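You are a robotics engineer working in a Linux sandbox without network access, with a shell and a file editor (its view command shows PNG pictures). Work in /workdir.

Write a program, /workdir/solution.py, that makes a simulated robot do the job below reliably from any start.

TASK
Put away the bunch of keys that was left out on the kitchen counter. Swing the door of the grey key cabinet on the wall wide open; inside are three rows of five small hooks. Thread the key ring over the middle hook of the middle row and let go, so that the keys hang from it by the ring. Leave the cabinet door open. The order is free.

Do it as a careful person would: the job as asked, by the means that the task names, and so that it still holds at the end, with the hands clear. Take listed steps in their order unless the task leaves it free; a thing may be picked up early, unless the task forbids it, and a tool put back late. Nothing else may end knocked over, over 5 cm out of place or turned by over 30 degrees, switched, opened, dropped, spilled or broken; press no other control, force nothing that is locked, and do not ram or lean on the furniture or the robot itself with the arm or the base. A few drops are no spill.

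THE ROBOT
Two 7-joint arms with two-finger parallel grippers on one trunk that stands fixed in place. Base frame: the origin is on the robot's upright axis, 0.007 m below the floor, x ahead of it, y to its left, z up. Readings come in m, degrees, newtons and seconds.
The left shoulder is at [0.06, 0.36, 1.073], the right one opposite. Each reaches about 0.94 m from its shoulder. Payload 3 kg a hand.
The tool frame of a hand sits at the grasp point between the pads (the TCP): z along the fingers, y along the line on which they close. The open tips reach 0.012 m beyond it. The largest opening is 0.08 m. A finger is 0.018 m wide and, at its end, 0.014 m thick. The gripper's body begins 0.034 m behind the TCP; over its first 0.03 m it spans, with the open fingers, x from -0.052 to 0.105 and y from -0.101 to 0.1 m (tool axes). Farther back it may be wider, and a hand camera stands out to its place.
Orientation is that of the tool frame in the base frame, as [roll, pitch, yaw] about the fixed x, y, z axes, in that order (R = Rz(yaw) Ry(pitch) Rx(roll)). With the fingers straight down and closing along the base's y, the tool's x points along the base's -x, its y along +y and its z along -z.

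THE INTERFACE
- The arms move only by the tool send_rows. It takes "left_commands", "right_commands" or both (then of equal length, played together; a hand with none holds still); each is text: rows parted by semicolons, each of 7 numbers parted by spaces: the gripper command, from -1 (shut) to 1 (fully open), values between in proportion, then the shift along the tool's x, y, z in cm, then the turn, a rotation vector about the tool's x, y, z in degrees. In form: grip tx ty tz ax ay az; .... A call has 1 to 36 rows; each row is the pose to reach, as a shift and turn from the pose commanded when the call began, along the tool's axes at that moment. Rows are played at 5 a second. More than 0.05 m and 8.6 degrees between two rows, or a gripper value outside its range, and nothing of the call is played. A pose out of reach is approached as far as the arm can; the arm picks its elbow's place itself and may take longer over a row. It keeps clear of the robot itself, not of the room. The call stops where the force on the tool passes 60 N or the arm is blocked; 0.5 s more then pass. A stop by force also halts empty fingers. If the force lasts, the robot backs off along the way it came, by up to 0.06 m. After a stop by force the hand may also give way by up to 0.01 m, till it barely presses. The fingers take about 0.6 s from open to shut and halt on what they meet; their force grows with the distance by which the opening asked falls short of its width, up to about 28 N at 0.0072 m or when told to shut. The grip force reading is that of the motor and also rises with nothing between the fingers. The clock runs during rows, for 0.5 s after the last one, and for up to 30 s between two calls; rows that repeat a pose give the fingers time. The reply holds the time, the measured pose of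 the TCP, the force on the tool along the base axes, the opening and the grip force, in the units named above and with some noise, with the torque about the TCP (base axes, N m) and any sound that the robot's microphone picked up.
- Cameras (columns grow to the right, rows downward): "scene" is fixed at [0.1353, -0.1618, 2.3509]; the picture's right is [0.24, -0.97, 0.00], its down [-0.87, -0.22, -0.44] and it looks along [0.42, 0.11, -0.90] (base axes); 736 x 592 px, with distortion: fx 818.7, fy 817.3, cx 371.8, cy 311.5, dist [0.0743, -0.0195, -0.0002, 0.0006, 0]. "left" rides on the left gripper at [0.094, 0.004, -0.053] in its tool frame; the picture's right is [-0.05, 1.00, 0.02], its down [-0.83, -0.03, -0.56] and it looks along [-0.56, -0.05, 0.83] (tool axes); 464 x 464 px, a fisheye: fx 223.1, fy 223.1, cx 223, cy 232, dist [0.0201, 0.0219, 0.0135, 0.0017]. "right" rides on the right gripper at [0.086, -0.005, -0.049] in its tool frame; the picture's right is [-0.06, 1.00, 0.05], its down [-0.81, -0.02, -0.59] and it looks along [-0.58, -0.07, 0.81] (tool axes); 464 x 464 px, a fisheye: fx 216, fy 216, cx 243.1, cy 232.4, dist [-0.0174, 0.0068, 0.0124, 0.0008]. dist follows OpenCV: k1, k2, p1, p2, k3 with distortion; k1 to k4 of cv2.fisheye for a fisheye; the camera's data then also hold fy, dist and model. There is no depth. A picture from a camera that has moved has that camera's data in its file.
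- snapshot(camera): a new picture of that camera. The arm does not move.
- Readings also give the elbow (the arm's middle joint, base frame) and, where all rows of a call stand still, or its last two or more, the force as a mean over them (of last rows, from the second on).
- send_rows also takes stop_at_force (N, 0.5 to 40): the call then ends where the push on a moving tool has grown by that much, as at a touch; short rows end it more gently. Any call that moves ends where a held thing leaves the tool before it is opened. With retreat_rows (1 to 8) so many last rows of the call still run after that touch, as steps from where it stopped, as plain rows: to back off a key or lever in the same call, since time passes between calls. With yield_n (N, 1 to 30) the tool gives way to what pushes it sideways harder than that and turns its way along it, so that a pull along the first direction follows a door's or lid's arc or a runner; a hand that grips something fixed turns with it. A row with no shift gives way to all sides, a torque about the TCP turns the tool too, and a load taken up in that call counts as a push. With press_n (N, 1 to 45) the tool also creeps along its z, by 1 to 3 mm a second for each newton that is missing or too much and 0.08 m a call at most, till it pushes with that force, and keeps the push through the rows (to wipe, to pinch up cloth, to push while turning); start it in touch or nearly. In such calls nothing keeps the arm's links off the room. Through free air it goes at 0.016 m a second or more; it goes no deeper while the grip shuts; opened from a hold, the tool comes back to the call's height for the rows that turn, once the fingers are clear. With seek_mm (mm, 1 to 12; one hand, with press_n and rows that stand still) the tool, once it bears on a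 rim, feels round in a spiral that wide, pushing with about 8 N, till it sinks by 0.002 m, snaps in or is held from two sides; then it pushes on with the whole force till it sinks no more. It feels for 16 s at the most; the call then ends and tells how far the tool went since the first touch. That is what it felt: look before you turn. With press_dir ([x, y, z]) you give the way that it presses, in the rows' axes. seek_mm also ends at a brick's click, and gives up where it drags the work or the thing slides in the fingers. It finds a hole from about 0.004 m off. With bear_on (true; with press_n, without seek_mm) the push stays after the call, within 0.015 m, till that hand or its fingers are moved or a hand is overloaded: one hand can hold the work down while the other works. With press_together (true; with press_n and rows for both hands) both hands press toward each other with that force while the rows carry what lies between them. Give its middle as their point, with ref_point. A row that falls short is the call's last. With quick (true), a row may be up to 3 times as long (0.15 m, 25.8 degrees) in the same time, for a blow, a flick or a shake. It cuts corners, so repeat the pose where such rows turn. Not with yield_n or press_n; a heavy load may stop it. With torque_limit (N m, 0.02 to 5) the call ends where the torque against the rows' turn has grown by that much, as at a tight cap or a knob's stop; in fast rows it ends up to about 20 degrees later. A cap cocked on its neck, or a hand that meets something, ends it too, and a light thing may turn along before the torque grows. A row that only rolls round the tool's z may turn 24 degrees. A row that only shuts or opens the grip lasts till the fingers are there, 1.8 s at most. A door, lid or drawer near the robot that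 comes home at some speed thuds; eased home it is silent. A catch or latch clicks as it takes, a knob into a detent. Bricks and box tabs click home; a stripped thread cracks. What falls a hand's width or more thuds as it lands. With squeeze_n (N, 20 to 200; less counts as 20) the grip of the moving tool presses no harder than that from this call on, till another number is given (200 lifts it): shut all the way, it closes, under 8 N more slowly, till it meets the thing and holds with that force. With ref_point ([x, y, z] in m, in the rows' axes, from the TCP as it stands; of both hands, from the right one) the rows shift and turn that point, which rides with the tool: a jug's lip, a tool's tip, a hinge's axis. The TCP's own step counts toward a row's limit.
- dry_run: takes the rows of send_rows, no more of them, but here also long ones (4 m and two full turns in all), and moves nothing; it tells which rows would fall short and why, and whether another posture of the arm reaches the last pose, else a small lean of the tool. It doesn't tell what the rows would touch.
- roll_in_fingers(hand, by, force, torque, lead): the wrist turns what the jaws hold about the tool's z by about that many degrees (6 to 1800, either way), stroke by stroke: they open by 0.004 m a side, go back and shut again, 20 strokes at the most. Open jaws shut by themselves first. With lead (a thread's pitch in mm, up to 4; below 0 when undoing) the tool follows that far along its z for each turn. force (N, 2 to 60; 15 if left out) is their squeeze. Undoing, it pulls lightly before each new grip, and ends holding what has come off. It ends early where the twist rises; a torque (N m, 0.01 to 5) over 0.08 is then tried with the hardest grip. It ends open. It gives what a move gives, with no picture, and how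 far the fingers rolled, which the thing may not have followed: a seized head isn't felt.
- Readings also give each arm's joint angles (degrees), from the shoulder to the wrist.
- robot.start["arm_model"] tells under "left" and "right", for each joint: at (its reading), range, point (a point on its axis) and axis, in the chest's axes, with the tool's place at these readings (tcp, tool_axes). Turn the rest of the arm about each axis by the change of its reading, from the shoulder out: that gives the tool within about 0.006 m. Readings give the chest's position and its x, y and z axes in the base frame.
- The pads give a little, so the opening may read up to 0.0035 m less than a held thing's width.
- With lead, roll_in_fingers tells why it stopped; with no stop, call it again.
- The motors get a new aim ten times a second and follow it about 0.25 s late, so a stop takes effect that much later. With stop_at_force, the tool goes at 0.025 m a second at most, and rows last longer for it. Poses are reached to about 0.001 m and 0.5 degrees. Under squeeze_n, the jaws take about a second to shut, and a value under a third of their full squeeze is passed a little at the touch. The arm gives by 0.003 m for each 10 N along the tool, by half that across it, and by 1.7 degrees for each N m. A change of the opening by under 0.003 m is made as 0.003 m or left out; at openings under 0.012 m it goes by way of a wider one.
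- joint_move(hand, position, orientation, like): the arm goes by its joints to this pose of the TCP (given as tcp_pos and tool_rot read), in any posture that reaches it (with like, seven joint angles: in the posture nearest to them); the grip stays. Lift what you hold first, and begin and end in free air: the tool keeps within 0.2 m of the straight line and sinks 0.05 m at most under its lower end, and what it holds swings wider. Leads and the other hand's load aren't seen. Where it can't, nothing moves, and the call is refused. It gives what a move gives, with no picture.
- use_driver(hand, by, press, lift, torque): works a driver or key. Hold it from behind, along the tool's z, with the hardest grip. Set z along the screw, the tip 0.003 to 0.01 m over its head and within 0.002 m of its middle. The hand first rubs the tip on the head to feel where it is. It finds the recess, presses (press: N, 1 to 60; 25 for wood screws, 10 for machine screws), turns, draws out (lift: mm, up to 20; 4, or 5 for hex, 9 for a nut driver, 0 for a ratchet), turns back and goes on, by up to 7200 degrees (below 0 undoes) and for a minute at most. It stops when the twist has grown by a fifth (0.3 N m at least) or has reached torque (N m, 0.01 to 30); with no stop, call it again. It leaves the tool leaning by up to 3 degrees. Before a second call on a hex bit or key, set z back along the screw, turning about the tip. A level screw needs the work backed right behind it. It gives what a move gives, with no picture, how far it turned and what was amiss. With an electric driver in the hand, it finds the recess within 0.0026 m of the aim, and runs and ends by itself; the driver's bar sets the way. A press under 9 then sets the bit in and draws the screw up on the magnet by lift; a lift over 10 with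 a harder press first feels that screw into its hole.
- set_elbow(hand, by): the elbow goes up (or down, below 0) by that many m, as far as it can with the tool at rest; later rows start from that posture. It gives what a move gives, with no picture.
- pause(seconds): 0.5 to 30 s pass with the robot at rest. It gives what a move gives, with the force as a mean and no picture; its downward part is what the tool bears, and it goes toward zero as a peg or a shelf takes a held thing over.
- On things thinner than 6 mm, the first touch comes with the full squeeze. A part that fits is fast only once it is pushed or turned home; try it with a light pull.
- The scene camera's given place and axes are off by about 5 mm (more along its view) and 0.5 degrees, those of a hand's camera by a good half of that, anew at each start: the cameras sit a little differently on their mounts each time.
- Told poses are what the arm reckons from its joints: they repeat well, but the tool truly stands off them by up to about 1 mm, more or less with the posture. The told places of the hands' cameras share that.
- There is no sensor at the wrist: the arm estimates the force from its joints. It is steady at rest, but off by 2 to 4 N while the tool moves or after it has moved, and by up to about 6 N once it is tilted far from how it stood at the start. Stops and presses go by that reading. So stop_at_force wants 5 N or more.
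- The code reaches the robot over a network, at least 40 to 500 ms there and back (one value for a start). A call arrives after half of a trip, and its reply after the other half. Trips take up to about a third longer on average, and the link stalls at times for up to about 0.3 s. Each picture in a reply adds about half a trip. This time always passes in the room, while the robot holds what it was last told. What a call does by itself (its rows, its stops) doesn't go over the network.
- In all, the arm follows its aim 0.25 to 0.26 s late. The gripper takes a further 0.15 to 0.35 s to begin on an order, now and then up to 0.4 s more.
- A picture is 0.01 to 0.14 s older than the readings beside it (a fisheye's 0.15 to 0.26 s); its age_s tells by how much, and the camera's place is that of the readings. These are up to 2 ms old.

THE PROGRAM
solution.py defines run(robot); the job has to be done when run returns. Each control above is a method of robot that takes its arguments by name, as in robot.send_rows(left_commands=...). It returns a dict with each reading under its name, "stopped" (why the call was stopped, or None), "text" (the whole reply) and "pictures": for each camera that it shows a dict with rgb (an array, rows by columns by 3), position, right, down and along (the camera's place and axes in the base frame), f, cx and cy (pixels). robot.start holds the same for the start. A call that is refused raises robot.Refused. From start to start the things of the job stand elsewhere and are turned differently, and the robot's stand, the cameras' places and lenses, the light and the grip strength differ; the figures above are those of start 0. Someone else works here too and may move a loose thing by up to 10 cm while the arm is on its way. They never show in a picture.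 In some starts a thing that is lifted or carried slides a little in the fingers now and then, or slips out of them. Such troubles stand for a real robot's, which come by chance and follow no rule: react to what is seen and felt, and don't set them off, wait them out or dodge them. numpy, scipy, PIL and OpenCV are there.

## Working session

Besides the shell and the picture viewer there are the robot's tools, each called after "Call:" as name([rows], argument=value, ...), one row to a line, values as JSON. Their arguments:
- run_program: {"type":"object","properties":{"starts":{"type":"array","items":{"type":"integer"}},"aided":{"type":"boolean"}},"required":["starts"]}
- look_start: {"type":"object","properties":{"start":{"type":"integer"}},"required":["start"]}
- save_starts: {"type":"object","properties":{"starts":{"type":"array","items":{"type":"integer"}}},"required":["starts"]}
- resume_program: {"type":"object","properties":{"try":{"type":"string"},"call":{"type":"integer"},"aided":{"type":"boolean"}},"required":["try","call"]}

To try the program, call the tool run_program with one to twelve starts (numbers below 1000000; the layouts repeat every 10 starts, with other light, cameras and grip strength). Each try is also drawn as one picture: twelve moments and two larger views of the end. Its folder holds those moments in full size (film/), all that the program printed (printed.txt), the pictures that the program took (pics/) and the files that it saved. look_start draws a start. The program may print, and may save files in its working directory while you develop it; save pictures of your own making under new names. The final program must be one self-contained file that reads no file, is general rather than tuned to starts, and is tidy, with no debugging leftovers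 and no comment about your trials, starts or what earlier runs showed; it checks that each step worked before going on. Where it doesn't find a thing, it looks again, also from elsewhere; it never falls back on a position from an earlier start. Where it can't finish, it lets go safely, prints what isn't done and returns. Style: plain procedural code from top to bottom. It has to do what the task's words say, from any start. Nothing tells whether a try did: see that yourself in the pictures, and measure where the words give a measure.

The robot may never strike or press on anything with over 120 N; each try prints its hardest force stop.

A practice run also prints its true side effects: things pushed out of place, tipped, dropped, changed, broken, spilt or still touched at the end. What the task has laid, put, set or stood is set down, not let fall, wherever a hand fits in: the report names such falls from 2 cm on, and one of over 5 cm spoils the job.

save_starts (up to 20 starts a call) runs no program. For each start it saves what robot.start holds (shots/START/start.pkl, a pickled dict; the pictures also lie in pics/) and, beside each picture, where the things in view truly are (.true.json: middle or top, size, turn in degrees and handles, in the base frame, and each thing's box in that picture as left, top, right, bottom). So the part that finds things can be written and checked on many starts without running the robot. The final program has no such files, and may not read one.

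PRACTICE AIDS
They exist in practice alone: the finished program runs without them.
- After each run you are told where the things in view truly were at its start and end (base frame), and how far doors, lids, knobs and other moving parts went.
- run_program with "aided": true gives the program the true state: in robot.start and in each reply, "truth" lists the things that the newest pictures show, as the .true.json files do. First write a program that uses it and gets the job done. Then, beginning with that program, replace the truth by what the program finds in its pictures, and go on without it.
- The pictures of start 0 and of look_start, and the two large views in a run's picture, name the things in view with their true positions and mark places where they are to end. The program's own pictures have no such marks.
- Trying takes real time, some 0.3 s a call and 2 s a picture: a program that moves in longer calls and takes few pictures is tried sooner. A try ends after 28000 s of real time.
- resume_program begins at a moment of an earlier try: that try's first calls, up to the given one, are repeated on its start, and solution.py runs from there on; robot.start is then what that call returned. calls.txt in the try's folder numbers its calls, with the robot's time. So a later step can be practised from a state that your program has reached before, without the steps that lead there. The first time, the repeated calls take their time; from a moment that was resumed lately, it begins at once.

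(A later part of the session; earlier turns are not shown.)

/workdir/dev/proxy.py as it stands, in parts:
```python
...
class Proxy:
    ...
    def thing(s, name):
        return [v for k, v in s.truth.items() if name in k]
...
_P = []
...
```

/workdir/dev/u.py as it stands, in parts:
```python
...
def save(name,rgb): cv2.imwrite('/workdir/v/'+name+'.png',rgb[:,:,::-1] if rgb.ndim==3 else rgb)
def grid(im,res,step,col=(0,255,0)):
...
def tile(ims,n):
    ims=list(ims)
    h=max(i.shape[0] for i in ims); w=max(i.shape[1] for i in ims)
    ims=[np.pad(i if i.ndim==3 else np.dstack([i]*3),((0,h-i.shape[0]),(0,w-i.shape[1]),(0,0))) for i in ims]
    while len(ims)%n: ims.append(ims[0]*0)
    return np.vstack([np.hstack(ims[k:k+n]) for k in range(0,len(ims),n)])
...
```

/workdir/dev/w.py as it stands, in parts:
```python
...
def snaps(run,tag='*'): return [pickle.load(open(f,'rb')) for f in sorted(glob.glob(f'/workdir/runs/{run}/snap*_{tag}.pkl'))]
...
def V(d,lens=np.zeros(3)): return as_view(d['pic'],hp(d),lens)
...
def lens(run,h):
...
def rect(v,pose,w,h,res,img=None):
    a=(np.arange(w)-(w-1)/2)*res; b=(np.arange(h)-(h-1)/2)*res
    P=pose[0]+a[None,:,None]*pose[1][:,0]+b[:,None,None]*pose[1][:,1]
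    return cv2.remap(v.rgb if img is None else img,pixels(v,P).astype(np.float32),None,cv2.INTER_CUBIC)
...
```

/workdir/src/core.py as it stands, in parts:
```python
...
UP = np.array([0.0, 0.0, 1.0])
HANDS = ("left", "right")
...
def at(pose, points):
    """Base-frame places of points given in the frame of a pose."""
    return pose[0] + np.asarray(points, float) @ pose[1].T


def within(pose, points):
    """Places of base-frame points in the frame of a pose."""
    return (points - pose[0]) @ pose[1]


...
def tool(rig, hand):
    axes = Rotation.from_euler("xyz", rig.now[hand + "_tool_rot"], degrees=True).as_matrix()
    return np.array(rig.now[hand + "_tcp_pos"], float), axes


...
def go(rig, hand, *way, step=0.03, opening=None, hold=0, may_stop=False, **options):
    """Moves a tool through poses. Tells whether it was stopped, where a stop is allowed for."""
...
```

View /workdir/v/t.png

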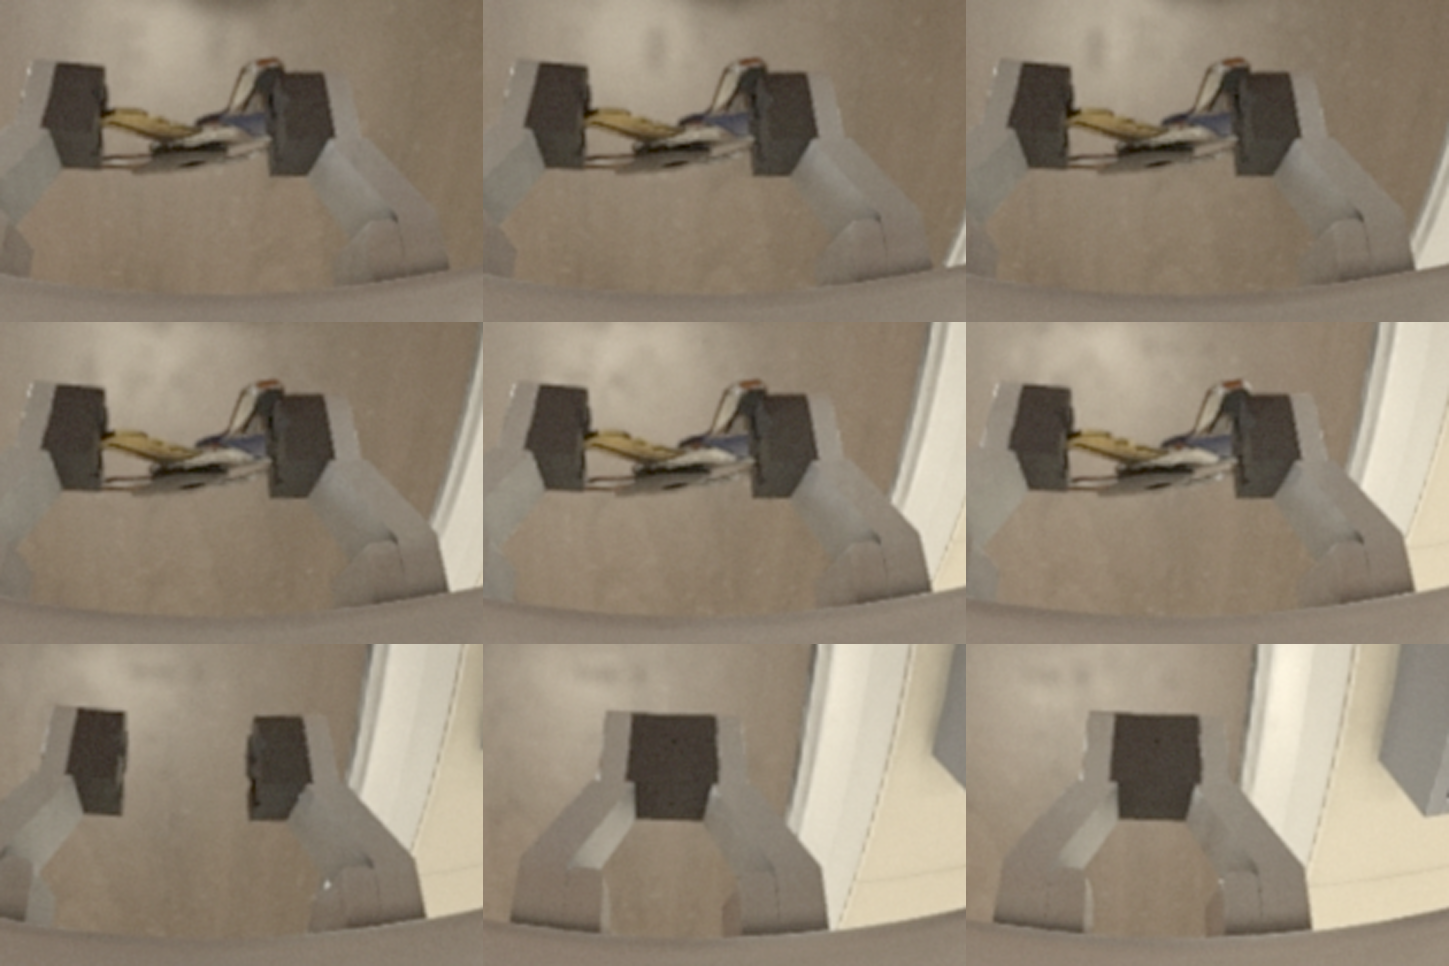

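```bash
cd /workdir && cat > /tmp/a.py <<'E'
exec(open('/workdir/dev/w.py').read())
ims=[]
for side in (1,-1):
  acc=0;N=0
  for run in sorted(glob.glob('/workdir/runs/027*')):
    run=run.split('/')[-1]
    for d in snaps(run):
        o=d['read'][d['cam']+'_opening']
        if o>0.069:
            v=V(d,lens(run,d['cam'])); H=v.hand
            im=rect(v,(at(H,[0,side*o/2,0]),H[1][:,[0,2,1]]),500,600,0.00006).astype(float).mean(2); acc=acc+np.log(im+5); N+=1
  a=acc/N; c=a[220:460,110:390]; lo,hi=np.percentile(c,[1,99]); print(N,lo,hi)
  ims.append(grid(np.dstack([np.clip((a-lo+.05)/(hi-lo+.15)*255,0,255).astype(np.uint8)]*3),.00006,.003))
save('t',tile(ims,2))
E
python /tmp/a.py
```

```text
58 3.1754608060969725 4.265670052580113
58 2.865532603896306 4.600381387664989
```

View /workdir/v/t.png

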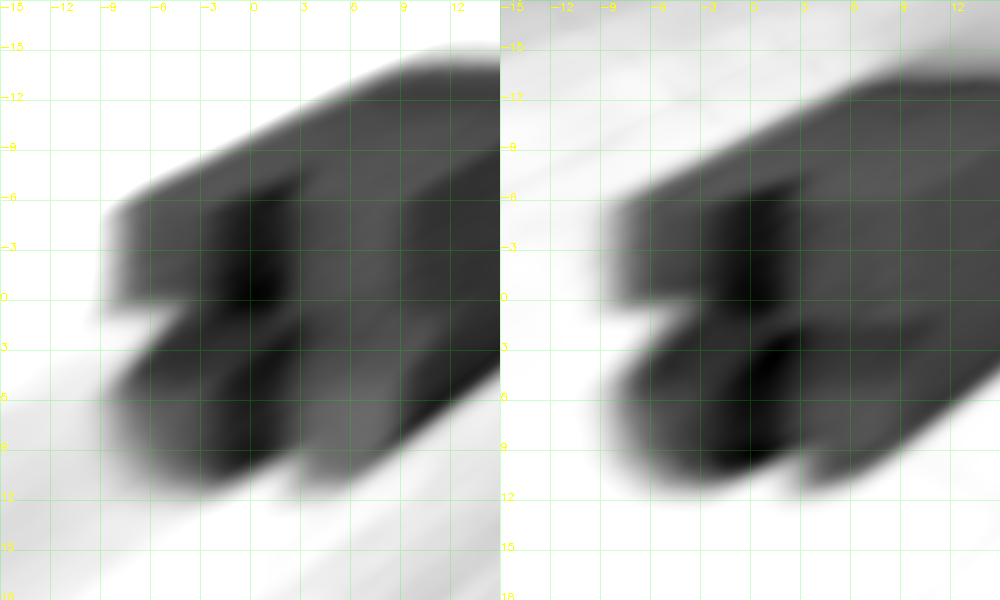

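```bash
cd /workdir && grep take_keys runs/027_start25/log.txt | cut -c1-120; cat > dev/x2.py <<'E'


def show(rig, hand, tag):
    P = _P[0]; P.snapshot(camera=hand); T = tool(rig, hand); k = P.thing('bunch')[0]
    print(tag, '%.0fs' % rig.now['time'], 'o', rig.now[hand + '_opening'], (within(T, np.array(k['centre'])) * 1000).round(1), k.get('tilt'))
def run(robot):
    rig = SimpleNamespace(robot=robot, now=dict(robot.start), aim={}, grip={'left': 0.2, 'right': 1}, lens={})
    for h in HANDS: rig.aim[h] = tool(rig, h)
    p, R = rig.aim['left']
    for dz in (4.5, 3, 2, 1, 0, -1, -2, -3, -4.5, -6, -8):
        go(rig, 'left', (p + UP * dz / 1000, R), hold=2, opening=0.047)
        go(rig, 'left', opening=0, hold=6, squeeze_n=30); show(rig, 'left', dz)
        go(rig, 'left', opening=0.047, hold=3)
E
dev/mk dev/x2.py
```

```text
45 send_rows fetch_keys/take_keys left t 87.3 p [0.7106, 0.2435, 1.0127] F [-0.7, 0.3, 0.7] o 0.0476 0.0 q [19, 23, -10,
47 snap 10 fetch_keys/take_keys/look_again
48 send_rows fetch_keys/take_keys left t 90.1 p [0.6802, 0.2162, 0.9709] F [-1.1, 0.8, 1.9] o 0.0476 0.0 q [22, 21, -9, 
50 snap 11 fetch_keys/take_keys/look_again
51 send_rows fetch_keys/take_keys left t 94.6 p [0.6795, 0.2161, 0.9473] F [-0.4, 0.4, 1.4] o 0.0476 0.1 q [23, 23, -11,
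52 send_rows fetch_keys/take_keys left t 97.5 p [0.6794, 0.216, 0.9476] F [0.1, 0.1, 0.1] o 0.0354 30.7 q [23, 23, -11, 
53 send_rows fetch_keys/take_keys left t 99.6 p [0.6975, 0.2333, 0.9648] F [0.1, 0.4, 1.4] o 0.0354 31.3 q [22, 24, -12,
55 snap 12 fetch_keys/take_keys
884 solution.py
```

Call:
resume_program(try="027_start25", call=51, aided=true)

```text
start 25: the program ran to its end; ended at 161 s after 44 calls; force stops 0; side effects: the hand isn't clear of house keys; picture: runs/029_start25/film.png
truly, at the start (base frame, m): key cabinet door middle [0.683, -0.109, 1.306], turned to 15.3 degrees (shut 0.0, open 105.0); bunch of keys middle [0.724, 0.248, 0.944], turned -34.0 degrees
truly, at the end (base frame, m): key cabinet door middle [0.665, -0.021, 1.306], turned to 50.0 degrees (shut 0.0, open 105.0); bunch of keys middle [0.696, 0.236, 0.944], turned -104.0 degrees; middle third key hook top [0.739, -0.177, 1.315], turned -139.0 degrees; blank pine plaque middle [0.725, 0.244, 0.936], turned -48.0 degrees; blank pine plaque middle [0.725, 0.244, 0.928], turned -49.0 degrees; blank pine plaque middle [0.725, 0.244, 0.92], turned 131.0 degrees; microwave door middle [0.833, 0.316, 1.068], turned to 0.0 degrees (shut 0.0, open 100.0); microwave stop button middle [0.967, 0.138, 0.966], slid to -0.0 (shut 0.0, open 0.002); microwave start button middle [0.996, 0.105, 0.966], slid to -0.0 (shut 0.0, open 0.002); microwave time dial middle [0.975, 0.116, 1.073], turned to -0.0 degrees (shut 0.0, open 330.0); teaspoon middle [0.555, 0.521, 0.924], turned 149.0 degrees; microwave turntable middle [0.974, 0.429, 0.965], turned to 0.0 degrees (shut 0.0, open 90.0); coffee machine switch middle [0.724, 0.588, 0.935], turned to -7.0 degrees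 (shut -7.0, open 7.0); right counter cupboard door middle [0.744, 0.161, 0.521], turned to 0.0 degrees (shut 0.0, open 94.0)
truly, parts that move: key cabinet door turns from 0 (shut) to 105 (open) degrees: 15.3 at the start, 15.3 to 50 on the way, 50 at the end; microwave door turns from 0 (shut) to 100 (open) degrees: 0 at the start, 0 to 0 on the way, 0 at the end; microwave time dial turns from 0 (shut) to 330 (open) degrees: -0 at the start, -0 to -0 on the way, -0 at the end; microwave stop button slides from 0 (shut) to 2 (open) mm: -0 at the start, -0 to -0 on the way, -0 at the end; coffee machine switch turns from -7 (shut) to 7 (open) degrees: -7 at the start, -7 to -7 on the way, -7 at the end; microwave start button slides from 0 (shut) to 2 (open) mm: -0 at the start, -0 to -0 on the way, -0 at the end; microwave turntable turns from 0 (shut) to 90 (open) degrees: 0 at the start, 0 to 0 on the way, 0 at the end; right counter cupboard door turns from 0 (shut) to 94 (open) degrees: 0 at the start, 0 to 0 on the way, 0 at the end
4.5 99s o 0.0351 [-25.8   1.9   7.8] 0
3 105s o 0.0354 [-25.7   1.9   6.8] 0
2 111s o 0.0354 [-25.7   2.1   5.5] 0
1 117s o 0.0356 [-25.6   3.4   4.4] 0
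0 123s o 0.0354 [-25.8   3.5   3.6] 0
-1 129s o 0.0354 [-25.8   3.2   2.5] 0
-2 135s o 0.0351 [-26.3   3.    1.6] 0
-3 141s o 0.0356 [-25.7   3.6   0.6] 0
-4.5 147s o 0.0354 [-26.2   3.1  -0.7] 0
-6 153s o 0.0356 [-25.6   3.8  -2.8] 0
-8 159s o 0.0359 [-25.6   3.6  -4.7] 0
cpu 0
```

```bash
cd /workdir; ls; ls src dev; wc -l src/*; cat dev/mk; cat src/core.py
```

```text
dev
pics
runs
shots
solution.py
src
start0
v
dev:
audit.py
ba.py
base.py
cal.pkl
cam.py
e1.py
e10.py
e11.py
e2.py
e3.py
e4.py
e5.py
e6.py
e7.py
e8.py
e9.py
ik.py
inhand.py
lg
m1.py
mk
mkx1.py
nt
proxy.py
sm.py
tail.py
u.py
w.py
x1.py
x2.py

src:
core.py
find.py
see.py
task.py
  166 src/core.py
  188 src/find.py
  116 src/see.py
  336 src/task.py
  806 total
#!/bin/bash
cd /workdir
if [ "$1" = final ]; then cat src/core.py src/see.py src/find.py src/task.py | grep -v "^ *note(" > solution.py
else cat src/core.py src/see.py src/find.py src/task.py $@ dev/proxy.py > solution.py; fi
python -c "import ast;ast.parse(open('solution.py').read())"; wc -l solution.py
"""Hangs the bunch of keys from the counter on the middle hook of the key cabinet.

The left hand pulls the door ajar by its knob and lays the keys so that their blades
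overhang the plaques they lie on. The hand that reaches the hook takes them by the
blades, which leaves the ring free, pushes the door wide open and threads the ring.

A pose is a pair (position, axes as columns). Lengths are in m and angles in degrees.
The cabinet's frame sits on the hinge at the door's mid-height; its axes run along the
wall toward the door's free edge, out of the wall, and up.
"""
import itertools
import math
from types import SimpleNamespace

import cv2
import numpy as np
from scipy.spatial.transform import Rotation

UP = np.array([0.0, 0.0, 1.0])
HANDS = ("left", "right")


class Trouble(Exception):
    """A step could not be done."""


# ---------------------------------------------------------------- geometry

def unit(v):
    v = np.asarray(v, float)
    return v / np.linalg.norm(v, axis=-1, keepdims=True)


def heading(angle):
    return np.array([math.cos(math.radians(angle)), math.sin(math.radians(angle)), 0.0])


def bearing(direction, zero):
    """Angle about the vertical from one direction to another, within half a turn."""
    return math.degrees(math.atan2(np.cross(zero, direction)[2], np.dot(zero[:2], direction[:2])))


def turn(axis, angle):
    return Rotation.from_rotvec(unit(axis) * angle, degrees=True).as_matrix()


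def turn_between(axes, other):
    """Rotation vector, in the first axes, that leads to the other ones."""
    return Rotation.from_matrix(axes.T @ other).as_rotvec(degrees=True)


def facing(direction, pitch):
    """Tool axes with the fingers pitched down from a level direction and the camera below."""
    z = direction * math.cos(math.radians(pitch)) - UP * math.sin(math.radians(pitch))
    y = np.cross(UP, direction)
    return np.column_stack([np.cross(y, z), y, z])


def flat_axes(direction, angle):
    """Level axes whose x is turned by an angle from a direction."""
    x = turn(UP, angle) @ direction
    return np.column_stack([x, np.cross(UP, x), UP])


def at(pose, points):
    """Base-frame places of points given in the frame of a pose."""
    return pose[0] + np.asarray(points, float) @ pose[1].T


def within(pose, points):
    """Places of base-frame points in the frame of a pose."""
    return (points - pose[0]) @ pose[1]


def swung(pose, angle):
    """The frame of the door when it is opened by a further angle."""
    return pose[0], turn(UP, -angle) @ pose[1]


# ---------------------------------------------------------------- moving the arms

def set_up(robot):
    rig = SimpleNamespace(robot=robot, now=dict(robot.start), aim={}, grip={}, shoulder={}, lens={})
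    for hand in HANDS:
        rig.aim[hand] = tool(rig, hand)
        rig.grip[hand] = 1.0
        rig.shoulder[hand] = np.add(rig.now["chest position"], rig.now["arm_model"][hand]["point"][0])
        rig.lens[hand] = np.zeros(3)
    return rig


def tool(rig, hand):
    axes = Rotation.from_euler("xyz", rig.now[hand + "_tool_rot"], degrees=True).as_matrix()
    return np.array(rig.now[hand + "_tcp_pos"], float), axes


def holds(rig, hand):
    """Whether the jaws are shut on something as wide as the knob or the fanned blades."""
    return rig.grip[hand] < 0 and rig.now[hand + "_opening"] > 0.015


def in_reach(rig, hand, position, axes):
    """Whether the arm reaches a pose with its elbow still a little bent."""
    fingers = axes[:, 2]
    wrist = position - 0.207 * fingers - rig.shoulder[hand]
    return math.hypot(wrist @ fingers, np.linalg.norm(np.cross(wrist, fingers)) - 0.088) < 0.712


def from_above(rig, hand, position, camera_side):
    """A pose with level jaws and the fingers as nearly straight down as the arm's reach allows."""
    for lean in sorted(range(-45, 46), key=abs):
        axes = facing(-camera_side, 90 + lean)
        if in_reach(rig, hand, position, axes):
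            return position, axes
    raise Trouble(f"the keys are out of the {hand} arm's reach")


def go(rig, hand, *way, step=0.03, opening=None, hold=0, may_stop=False, **options):
    """Moves a tool through poses. Tells whether it was stopped, where a stop is allowed for."""
    if opening is not None:
        rig.grip[hand] = opening / 0.04 - 1
    poses = [rig.aim[hand]]
    for position, axes in way:
        start, start_axes = poses[-1]
        twist = turn_between(start_axes, axes)
        count = math.ceil(max(1, np.linalg.norm(position - start) / step, np.linalg.norm(twist) / 7))
        for part in np.arange(1, count + 1) / count:
            turned = Rotation.from_rotvec(twist * part, degrees=True).as_matrix()
            poses.append((start + (position - start) * part, start_axes @ turned))
    poses = poses[1:] + poses[-1:] * hold
    for first in range(0, len(poses), 36):
        batch, aim = poses[first:first + 36], rig.aim[hand]
        rows = [[rig.grip[hand], *within(aim, p) * 100, *turn_between(aim[1], a)] for p, a in batch]
        text = "; ".join(" ".join(f"{value:.4f}" for value in row) for row in rows)
        rig.now.update(rig.robot.send_rows(**{hand + "_commands": text}, **options))
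        stopped = rig.now["stopped"]
        shortfall = np.linalg.norm(tool(rig, hand)[0] - batch[-1][0])
        rig.aim[hand] = tool(rig, hand) if stopped or shortfall > 0.012 else batch[-1]
        if stopped and (may_stop or "stop_at_force" in options):
            return True
        if stopped:
            raise Trouble(f"the {hand} hand was {stopped}")
        if shortfall > 0.04:
            raise Trouble(f"the {hand} hand fell short of its goal")
    return False


def nudge(rig, hand, shift, **options):
    position, axes = rig.aim[hand]
    return go(rig, hand, (position + shift, axes), **options)


def swing(rig, hand, goal, posture):
    """Takes the arm through free air to a pose, in a posture like the given joint angles."""
    angles = Rotation.from_matrix(goal[1]).as_euler("xyz", degrees=True)
    try:
        rig.now.update(rig.robot.joint_move(
            hand=hand, position=goal[0].tolist(), orientation=angles.tolist(), like=posture))
    except rig.robot.Refused:
        go(rig, hand, goal)
        return
    rig.aim[hand] = tool(rig, hand)
    if rig.now["stopped"]:
        raise Trouble(f"the {hand} hand was {rig.now['stopped']}")
```

```bash
cd /workdir; cat src/see.py
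```

```text
# ---------------------------------------------------------------- pictures and outline fitting

def blurred(image, sigma):
    return cv2.GaussianBlur(image, (0, 0), sigma) if sigma else image


def edge_field(rgb):
    """Edge directions as doubled angles, about equally strong for faint and hard edges."""
    red, green, blue = np.sqrt(rgb.astype(np.float32) + 4).transpose(2, 0, 1)
    tensor = 0
    for layer, sigma in (((red + green + blue) / 3, 0.7), (red - blue, 1.2)):
        right, down = (cv2.Scharr(blurred(layer, sigma), -1, *order) for order in ((1, 0), (0, 1)))
        tensor = tensor + np.dstack([right ** 2 - down ** 2, 2 * right * down, right ** 2 + down ** 2])
    strength = np.sqrt(tensor[..., 2:]) + 1e-6
    around = blurred(strength, 4)[..., None] + 1.5 * np.median(strength)
    return tensor[..., :2] / strength / (around + 0.3 * strength)


def as_view(picture, hand_pose, lens_shift):
    return SimpleNamespace(
        rgb=picture["rgb"], edges=edge_field(picture["rgb"]), hand=hand_pose,
        pose=(picture["position"] + hand_pose[1] @ lens_shift,
              np.column_stack([picture["right"], picture["down"], picture["along"]])),
        focal=np.array([picture["f"], picture["fy"]]), centre=np.array([picture["cx"], picture["cy"]]),
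        bend=np.r_[picture["dist"][3::-1], 1])


def look(rig, hand):
    """A picture from a hand's camera, taken once the hand has come to rest."""
    rig.now.update(rig.robot.pause(seconds=0.5))
    rig.aim[hand] = tool(rig, hand)
    return as_view(rig.robot.snapshot(camera=hand)["pictures"][hand], rig.aim[hand], rig.lens[hand])


def pixels(view, points):
    local = within(view.pose, points)
    radius = np.hypot(local[..., 0], local[..., 1]) + 1e-9
    angle = np.minimum(np.arctan2(radius, local[..., 2]), 1.5)
    scale = angle * np.polyval(view.bend, angle ** 2) / radius
    return view.centre + view.focal * local[..., :2] * scale[..., None]


def rays(view, places):
    flat = (places - view.centre) / view.focal
    radius = np.linalg.norm(flat, axis=-1, keepdims=True) + 1e-9
    angles = np.linspace(0, 1.5, 500)
    angle = np.interp(radius, angles * np.polyval(view.bend, angles ** 2), angles)
    return np.concatenate([flat / radius * np.sin(angle), np.cos(angle)], axis=-1) @ view.pose[1].T


def sample(image, places):
    return cv2.remap(image, places.astype(np.float32), None, cv2.INTER_LINEAR)


def strokes(corners, spacing, closed=False):
    """A line through the corners as short strokes: an array of (start, end) pairs."""
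    corners = np.array(list(corners) + list(corners[:closed]), float)
    pieces = []
    for a, b in zip(corners, corners[1:]):
        marks = np.linspace(a, b, 1 + math.ceil(np.linalg.norm(b - a) / spacing))
        pieces.append(np.stack([marks[:-1], marks[1:]], axis=1))
    return np.concatenate(pieces)


def circle(centre, radius, normal_axis, spacing):
    angles = np.linspace(0, 2 * math.pi, 1 + math.ceil(2 * math.pi * radius / spacing))
    rim = np.insert(np.c_[np.cos(angles), np.sin(angles)], normal_axis, 0, axis=1)
    return strokes(centre + radius * rim, spacing)


def agreement(view, field, outlines):
    """For each of several outlines, how well its strokes lie along edges of the picture."""
    ends = pixels(view, outlines)
    x, y = np.moveaxis(ends[:, :, 1] - ends[:, :, 0], -1, 0)
    found = sample(field, ends.mean(axis=2))
    return np.mean((found[..., 0] * (y * y - x * x) - found[..., 1] * 2 * x * y) / (x * x + y * y + 1e-6), axis=1)


def fit(views, outlines_for, spread, blurs=(3, 2, 2, 1, 1, 0, 0, 0, 0, 0), count=300):
    """Searches the changes, of about the given spread, that lay an outline onto the edges seen.

    outlines_for turns rows of changes into outlines in the base frame. Returns the best
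    change and its agreement with the picture that bears it out least.
    """
    random = np.random.default_rng(0)
    best = random.normal(size=(count, len(spread)))
    for sigma in blurs:
        fields = [blurred(view.edges, sigma) * (1 + sigma / 2) for view in views]
        for _ in range(3):
            a, b, c = best[random.integers(len(best), size=(3, count))]
            tried = np.vstack([best, a + (b - c) * random.uniform(0.2, 0.9, (count, 1))])
            outlines = outlines_for(tried * spread)
            scores = np.array([agreement(*pair, outlines) for pair in zip(views, fields)])
            order = np.argsort(0.003 * np.sum(tried ** 2, axis=1) - scores.mean(axis=0))
            best = tried[order[:count // 6]]
    return best[0] * spread, scores[:, order[0]].min()


def moved(pose, changes):
    """Poses that differ from one by shifts and rotation vectors along its own axes."""
    turns = Rotation.from_rotvec(changes[..., 3:6], degrees=True).as_matrix()
    return at(pose, changes[..., :3]), pose[1] @ turns


def placed(poses, outline):
    """An outline at each of several poses."""
    return poses[0][:, None, None] + np.einsum("pij,sej->psei", poses[1], outline, optimize=True)


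def fit_upright(views, pose, outline, shift, twist, **options):
    """The pose, shifted and turned about the vertical, at which an outline fits best; and its score."""
    spread = np.r_[np.ones(3) * shift, 0, 0, twist]
    change, score = fit(views, lambda changes: placed(moved(pose, changes), outline), spread, **options)
    return moved(pose, change), score
```

```bash
cd /workdir; cat src/find.py
```

```text
# ---------------------------------------------------------------- the hands' cameras

def pad_outline():
    """The edges of the open hand's black pads that its own camera sees, in the tool frame."""
    side = strokes([(8.8, 40.3, 9.4), (8.8, 49.3, 9.4), (8.8, 49.3, -5.5)], 2.3)
    back = strokes([(8.8, 48.6, -5.5), (-8.8, 48.6, -5.5), (-8.8, 40.3, -5.5), (-8.8, 40.3, 9.4)], 3)
    pad = np.concatenate([side, back]) / 1000
    return np.concatenate([pad, pad * [1, -1, 1]])


def lens_offset(view):
    """How far a camera sits off its told place, judged by the pads; and how clearly they are seen."""
    return fit([view], lambda shifts: at(view.hand, pad_outline() - shifts[:, None, None]), np.full(3, 0.005))


def tune_camera(rig, hand, view, next_pose):
    """Corrects a camera's place by a picture, or by one from the hand's next pose if that is unclear."""
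    shift, score = lens_offset(view)
    go(rig, hand, next_pose)
    if score < 0.6:
        shift, score = lens_offset(look(rig, hand))
    note('lens', shift, score)
    if score > 0.4:
        rig.lens[hand] = shift


# ---------------------------------------------------------------- seeing the cabinet

KNOB = np.array([0.253, 0.026, -0.036])
LOCK = np.array([0.263, 0.004, 0.079])
LABEL = np.array([0.1285, 0.0, 0.079])
MIDDLE_RAIL = np.array([0.1505, -0.0683, 0.026])
HOOK_TIP = MIDDLE_RAIL + (0, 0.027, -0.0107)
HOOK_BOWL = MIDDLE_RAIL + (0, 0.015, -0.018)


def wall_axes(along):
    return np.column_stack([along, np.cross(along, UP), UP])


def door_rim(depth):
    corners = [(0.003, depth, -0.177), (0.297, depth, -0.177), (0.297, depth, 0.177), (0.003, depth, 0.177)]
    return strokes(corners, 0.012, closed=True)


def door_outline():
    return np.concatenate([door_rim(0.002), circle(KNOB, 0.0175, 1, 0.006), circle(LOCK, 0.011, 1, 0.006)])


def cabinet_outline():
    """The front rim of the open cabinet, its three rails and the stems of their hooks."""
    corners = np.array([(-1, 0, -1), (1, 0, -1), (1, 0, 1), (-1, 0, 1)])
    parts = [strokes((MIDDLE_RAIL[0], -0.018, 0) + corners * half, 0.025)
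             for half in ((0.15, 0, 0.18), (0.138, 0, 0.168))]
    for row, edge in itertools.product((-1, 0, 1), (-1, 1)):
        rail = MIDDLE_RAIL + UP * 0.11 * row
        parts.append(strokes(rail + [(-0.13, 0, 0.01 * edge), (0.13, 0, 0.01 * edge)], 0.02))
        for x in np.arange(-2, 3) * 0.052 + 0.0015 * edge:
            parts.append(strokes(rail + [(x, 0.0065, -0.002), (x, 0.0065, -0.015)], 0.005))
    return np.concatenate(parts)


def angle_to_walls(views, door):
    """How far a door stands open, judged by the headings that most level edges in the room share."""
    tried, votes = np.arange(-6, 36, 0.25), 0
    for view in views:
        field = blurred(view.edges, 2.5)[:int(pixels(view, view.hand[0])[1]) - 30]
        rows, columns = np.nonzero(np.linalg.norm(field, axis=2) > 0.35)
        places = np.c_[columns, rows]
        across = np.arctan2(field[rows, columns, 1], field[rows, columns, 0]) / 2
        planes = unit(np.cross(rays(view, places), rays(view, places + np.c_[-np.sin(across), np.cos(across)])))
        planes = planes[np.linalg.norm((places - view.centre) / view.focal, axis=1) < 0.95] @ door[1]
        misses = np.radians(tried)[:, None] + np.arctan2(planes[:, 1], planes[:, 0])
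        weights = (abs(planes[:, 2]) > 0.15) * (1 - planes[:, 2] ** 2)
        votes = votes + np.exp(60 * (np.cos(4 * misses) - 1)) @ weights
    return tried[votes.argmax()]


def label_pattern(grain):
    canvas = np.zeros((200, 700), np.uint8)
    cv2.putText(canvas, "CHAVES", (30, 150), cv2.FONT_HERSHEY_SIMPLEX, 4, 255, 16)
    left, top, width, height = cv2.boundingRect(canvas)
    size = round(0.161 / grain), round(0.028 / grain)
    word = cv2.resize(canvas[top:top + height, left:left + width], size, interpolation=cv2.INTER_AREA)
    return blurred(np.pad(word, 5).astype(np.float32), 0.8)


def likeness(image, pattern):
    """Normalised correlation with a pattern, damped where the image is flat."""
    window = pattern.shape[::-1]
    variance = cv2.blur(image ** 2, window) - cv2.blur(image, window) ** 2
    kernel = (pattern - pattern.mean()) / (pattern.std() * pattern.size)
    return cv2.filter2D(image, -1, kernel) / np.sqrt(variance + 0.03 ** 2)


def spot_door(view):
    """A rough pose of the door, from the word written on it; None if that is not in the picture."""
    grain = 0.003
    pattern = label_pattern(grain)
    grey = np.log(view.rgb.mean(axis=2, dtype=np.float32) + 10)
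    down, across = np.mgrid[-100:100, -230:230] * grain
    best, door = 0.6, None
    for angle in range(0, 360, 12):
        axes = wall_axes(heading(angle))
        if axes[:, 1] @ view.pose[1][:, 2] > 0:
            continue
        for distance in np.geomspace(0.2, 0.9, 34):
            plane = at((view.pose[0], axes), np.dstack([across, np.full_like(down, -distance), -down]))
            _, score, _, (column, row) = cv2.minMaxLoc(likeness(sample(grey, pixels(view, plane)), pattern))
            if score > best:
                best, door = score, (plane[row, column] - axes @ LABEL, axes)
    return door


def door_angle(view, cabinet):
    """How far the door stands open, judged by its lower edge and its free edge as seen from inside."""
    angles = np.arange(30, 130)
    outline = strokes([(0.02, -0.016, -0.177), (0.297, -0.016, -0.177), (0.297, -0.016, -0.05)], 0.008)
    scores = agreement(view, blurred(view.edges, 2), np.array([at(swung(cabinet, a), outline) for a in angles]))
    note('angle', (angles[scores.argmax()], scores[:55].max()), scores.max())
    return angles[scores.argmax()]


# ---------------------------------------------------------------- seeing the keys

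RING = np.array([-0.0222, -0.0008, 0.0])
FAN = ((-30.0, -0.0011), (1.4, 0.0011), (32.5, 0.0034))
KEYS_HEIGHT = 0.0035
PLAQUE = np.array([0.055, 0.0375, 0.0])


def keys_outline():
    """The ring and the three keys that fan out from it along x, as seen from above."""
    sides = [strokes([(9.5, 10.9, 0), (25.6, 10.9, 0)], 2.4), strokes([(30.6, 4.3, 0), (55, 4.3, 0)], 3.5)]
    ends = [strokes([(x, -half, 0), (x, half, 0)], 2.4) for x, half in ((6.5, 8), (28.6, 8), (57, 2))]
    key = np.concatenate(sides + [side * [1, -1, 1] for side in sides] + ends + [circle((13.2, 0, 0), 3.5, 2, 2.8)])
    outline = circle(UP * 0.0014, 0.0135, 2, 0.0027)
    for angle, height in FAN:
        covered = np.all(abs(outline.mean(axis=1) @ turn(UP, angle) - (0.0177, 0, 0)) < 0.0115, axis=1)
        outline = np.concatenate([outline[~covered], at((UP * height, turn(UP, angle)), key / 1000)])
    return RING + outline


def plaque_outline():
    return strokes(PLAQUE * [(1, 1, 0), (-1, 1, 0), (-1, -1, 0), (1, -1, 0)], 0.004, closed=True)


def spot_flat(view, outline, area, extent, heights=(0,)):
    """The level pose within an area at which an outline matches a picture best; and its score."""
    grain, margin = 0.0012, 60
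    rows, columns = (np.arange(-half, half, grain) for half in np.add(extent[::-1], margin * grain))
    planes = [at(area, np.dstack(np.broadcast_arrays(columns, rows[:, None], height))) for height in heights]
    fields = [blurred(edge_field(sample(view.rgb, pixels(view, plane))), 0.8) for plane in planes]
    best, pose = -1, None
    for angle in range(0, 360, 5):
        ends = outline @ turn(UP, angle).T
        x, y, _ = unit(ends[:, 1] - ends[:, 0]).T
        column, row, _ = np.round(ends.mean(axis=1) / grain).astype(int).T + margin
        kernel = np.zeros((2 * margin + 1, 2 * margin + 1, 2), np.float32)
        kernel[row, column] = np.c_[y * y - x * x, -2 * x * y] / len(ends)
        for plane, field in zip(planes, fields):
            scores = sum(cv2.matchTemplate(field[..., k], kernel[..., k], cv2.TM_CCORR) for k in (0, 1))
            _, score, _, (column, row) = cv2.minMaxLoc(scores)
            if score > best:
                best, pose = score, (plane[row + margin, column + margin], area[1] @ turn(UP, angle))
    return pose, best


def fit_held(view, held):
    """The pose of the keys in the tool frame, brought up to date with a picture; and its score."""
    outline = at(held, keys_outline())
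    spread = np.array([0.003, 0.001, 0.0008, 2, 1, 1.5])
    change, score = fit([view], lambda changes: placed(moved(view.hand, changes), outline), spread)
    slide = moved((np.zeros(3), np.eye(3)), change)
    return (at(slide, held[0]), slide[1] @ held[1]), score


def keys_hang(view, cabinet):
    """Whether a picture shows the keys hanging by their ring from the middle hook."""
    out = cabinet[1][:, 1]
    hook = at(cabinet, HOOK_BOWL), np.column_stack([-UP, np.cross(UP, out), out])
    outline = keys_outline() - RING + (0.0095, 0, 0)
    spread = np.array([0.001, 0.001, 0.003, 12, 3, 3])
    _, score = fit([view], lambda changes: placed(moved(hook, changes), outline), spread)
    note('hang', 0, score)
    return score > 0.3
```

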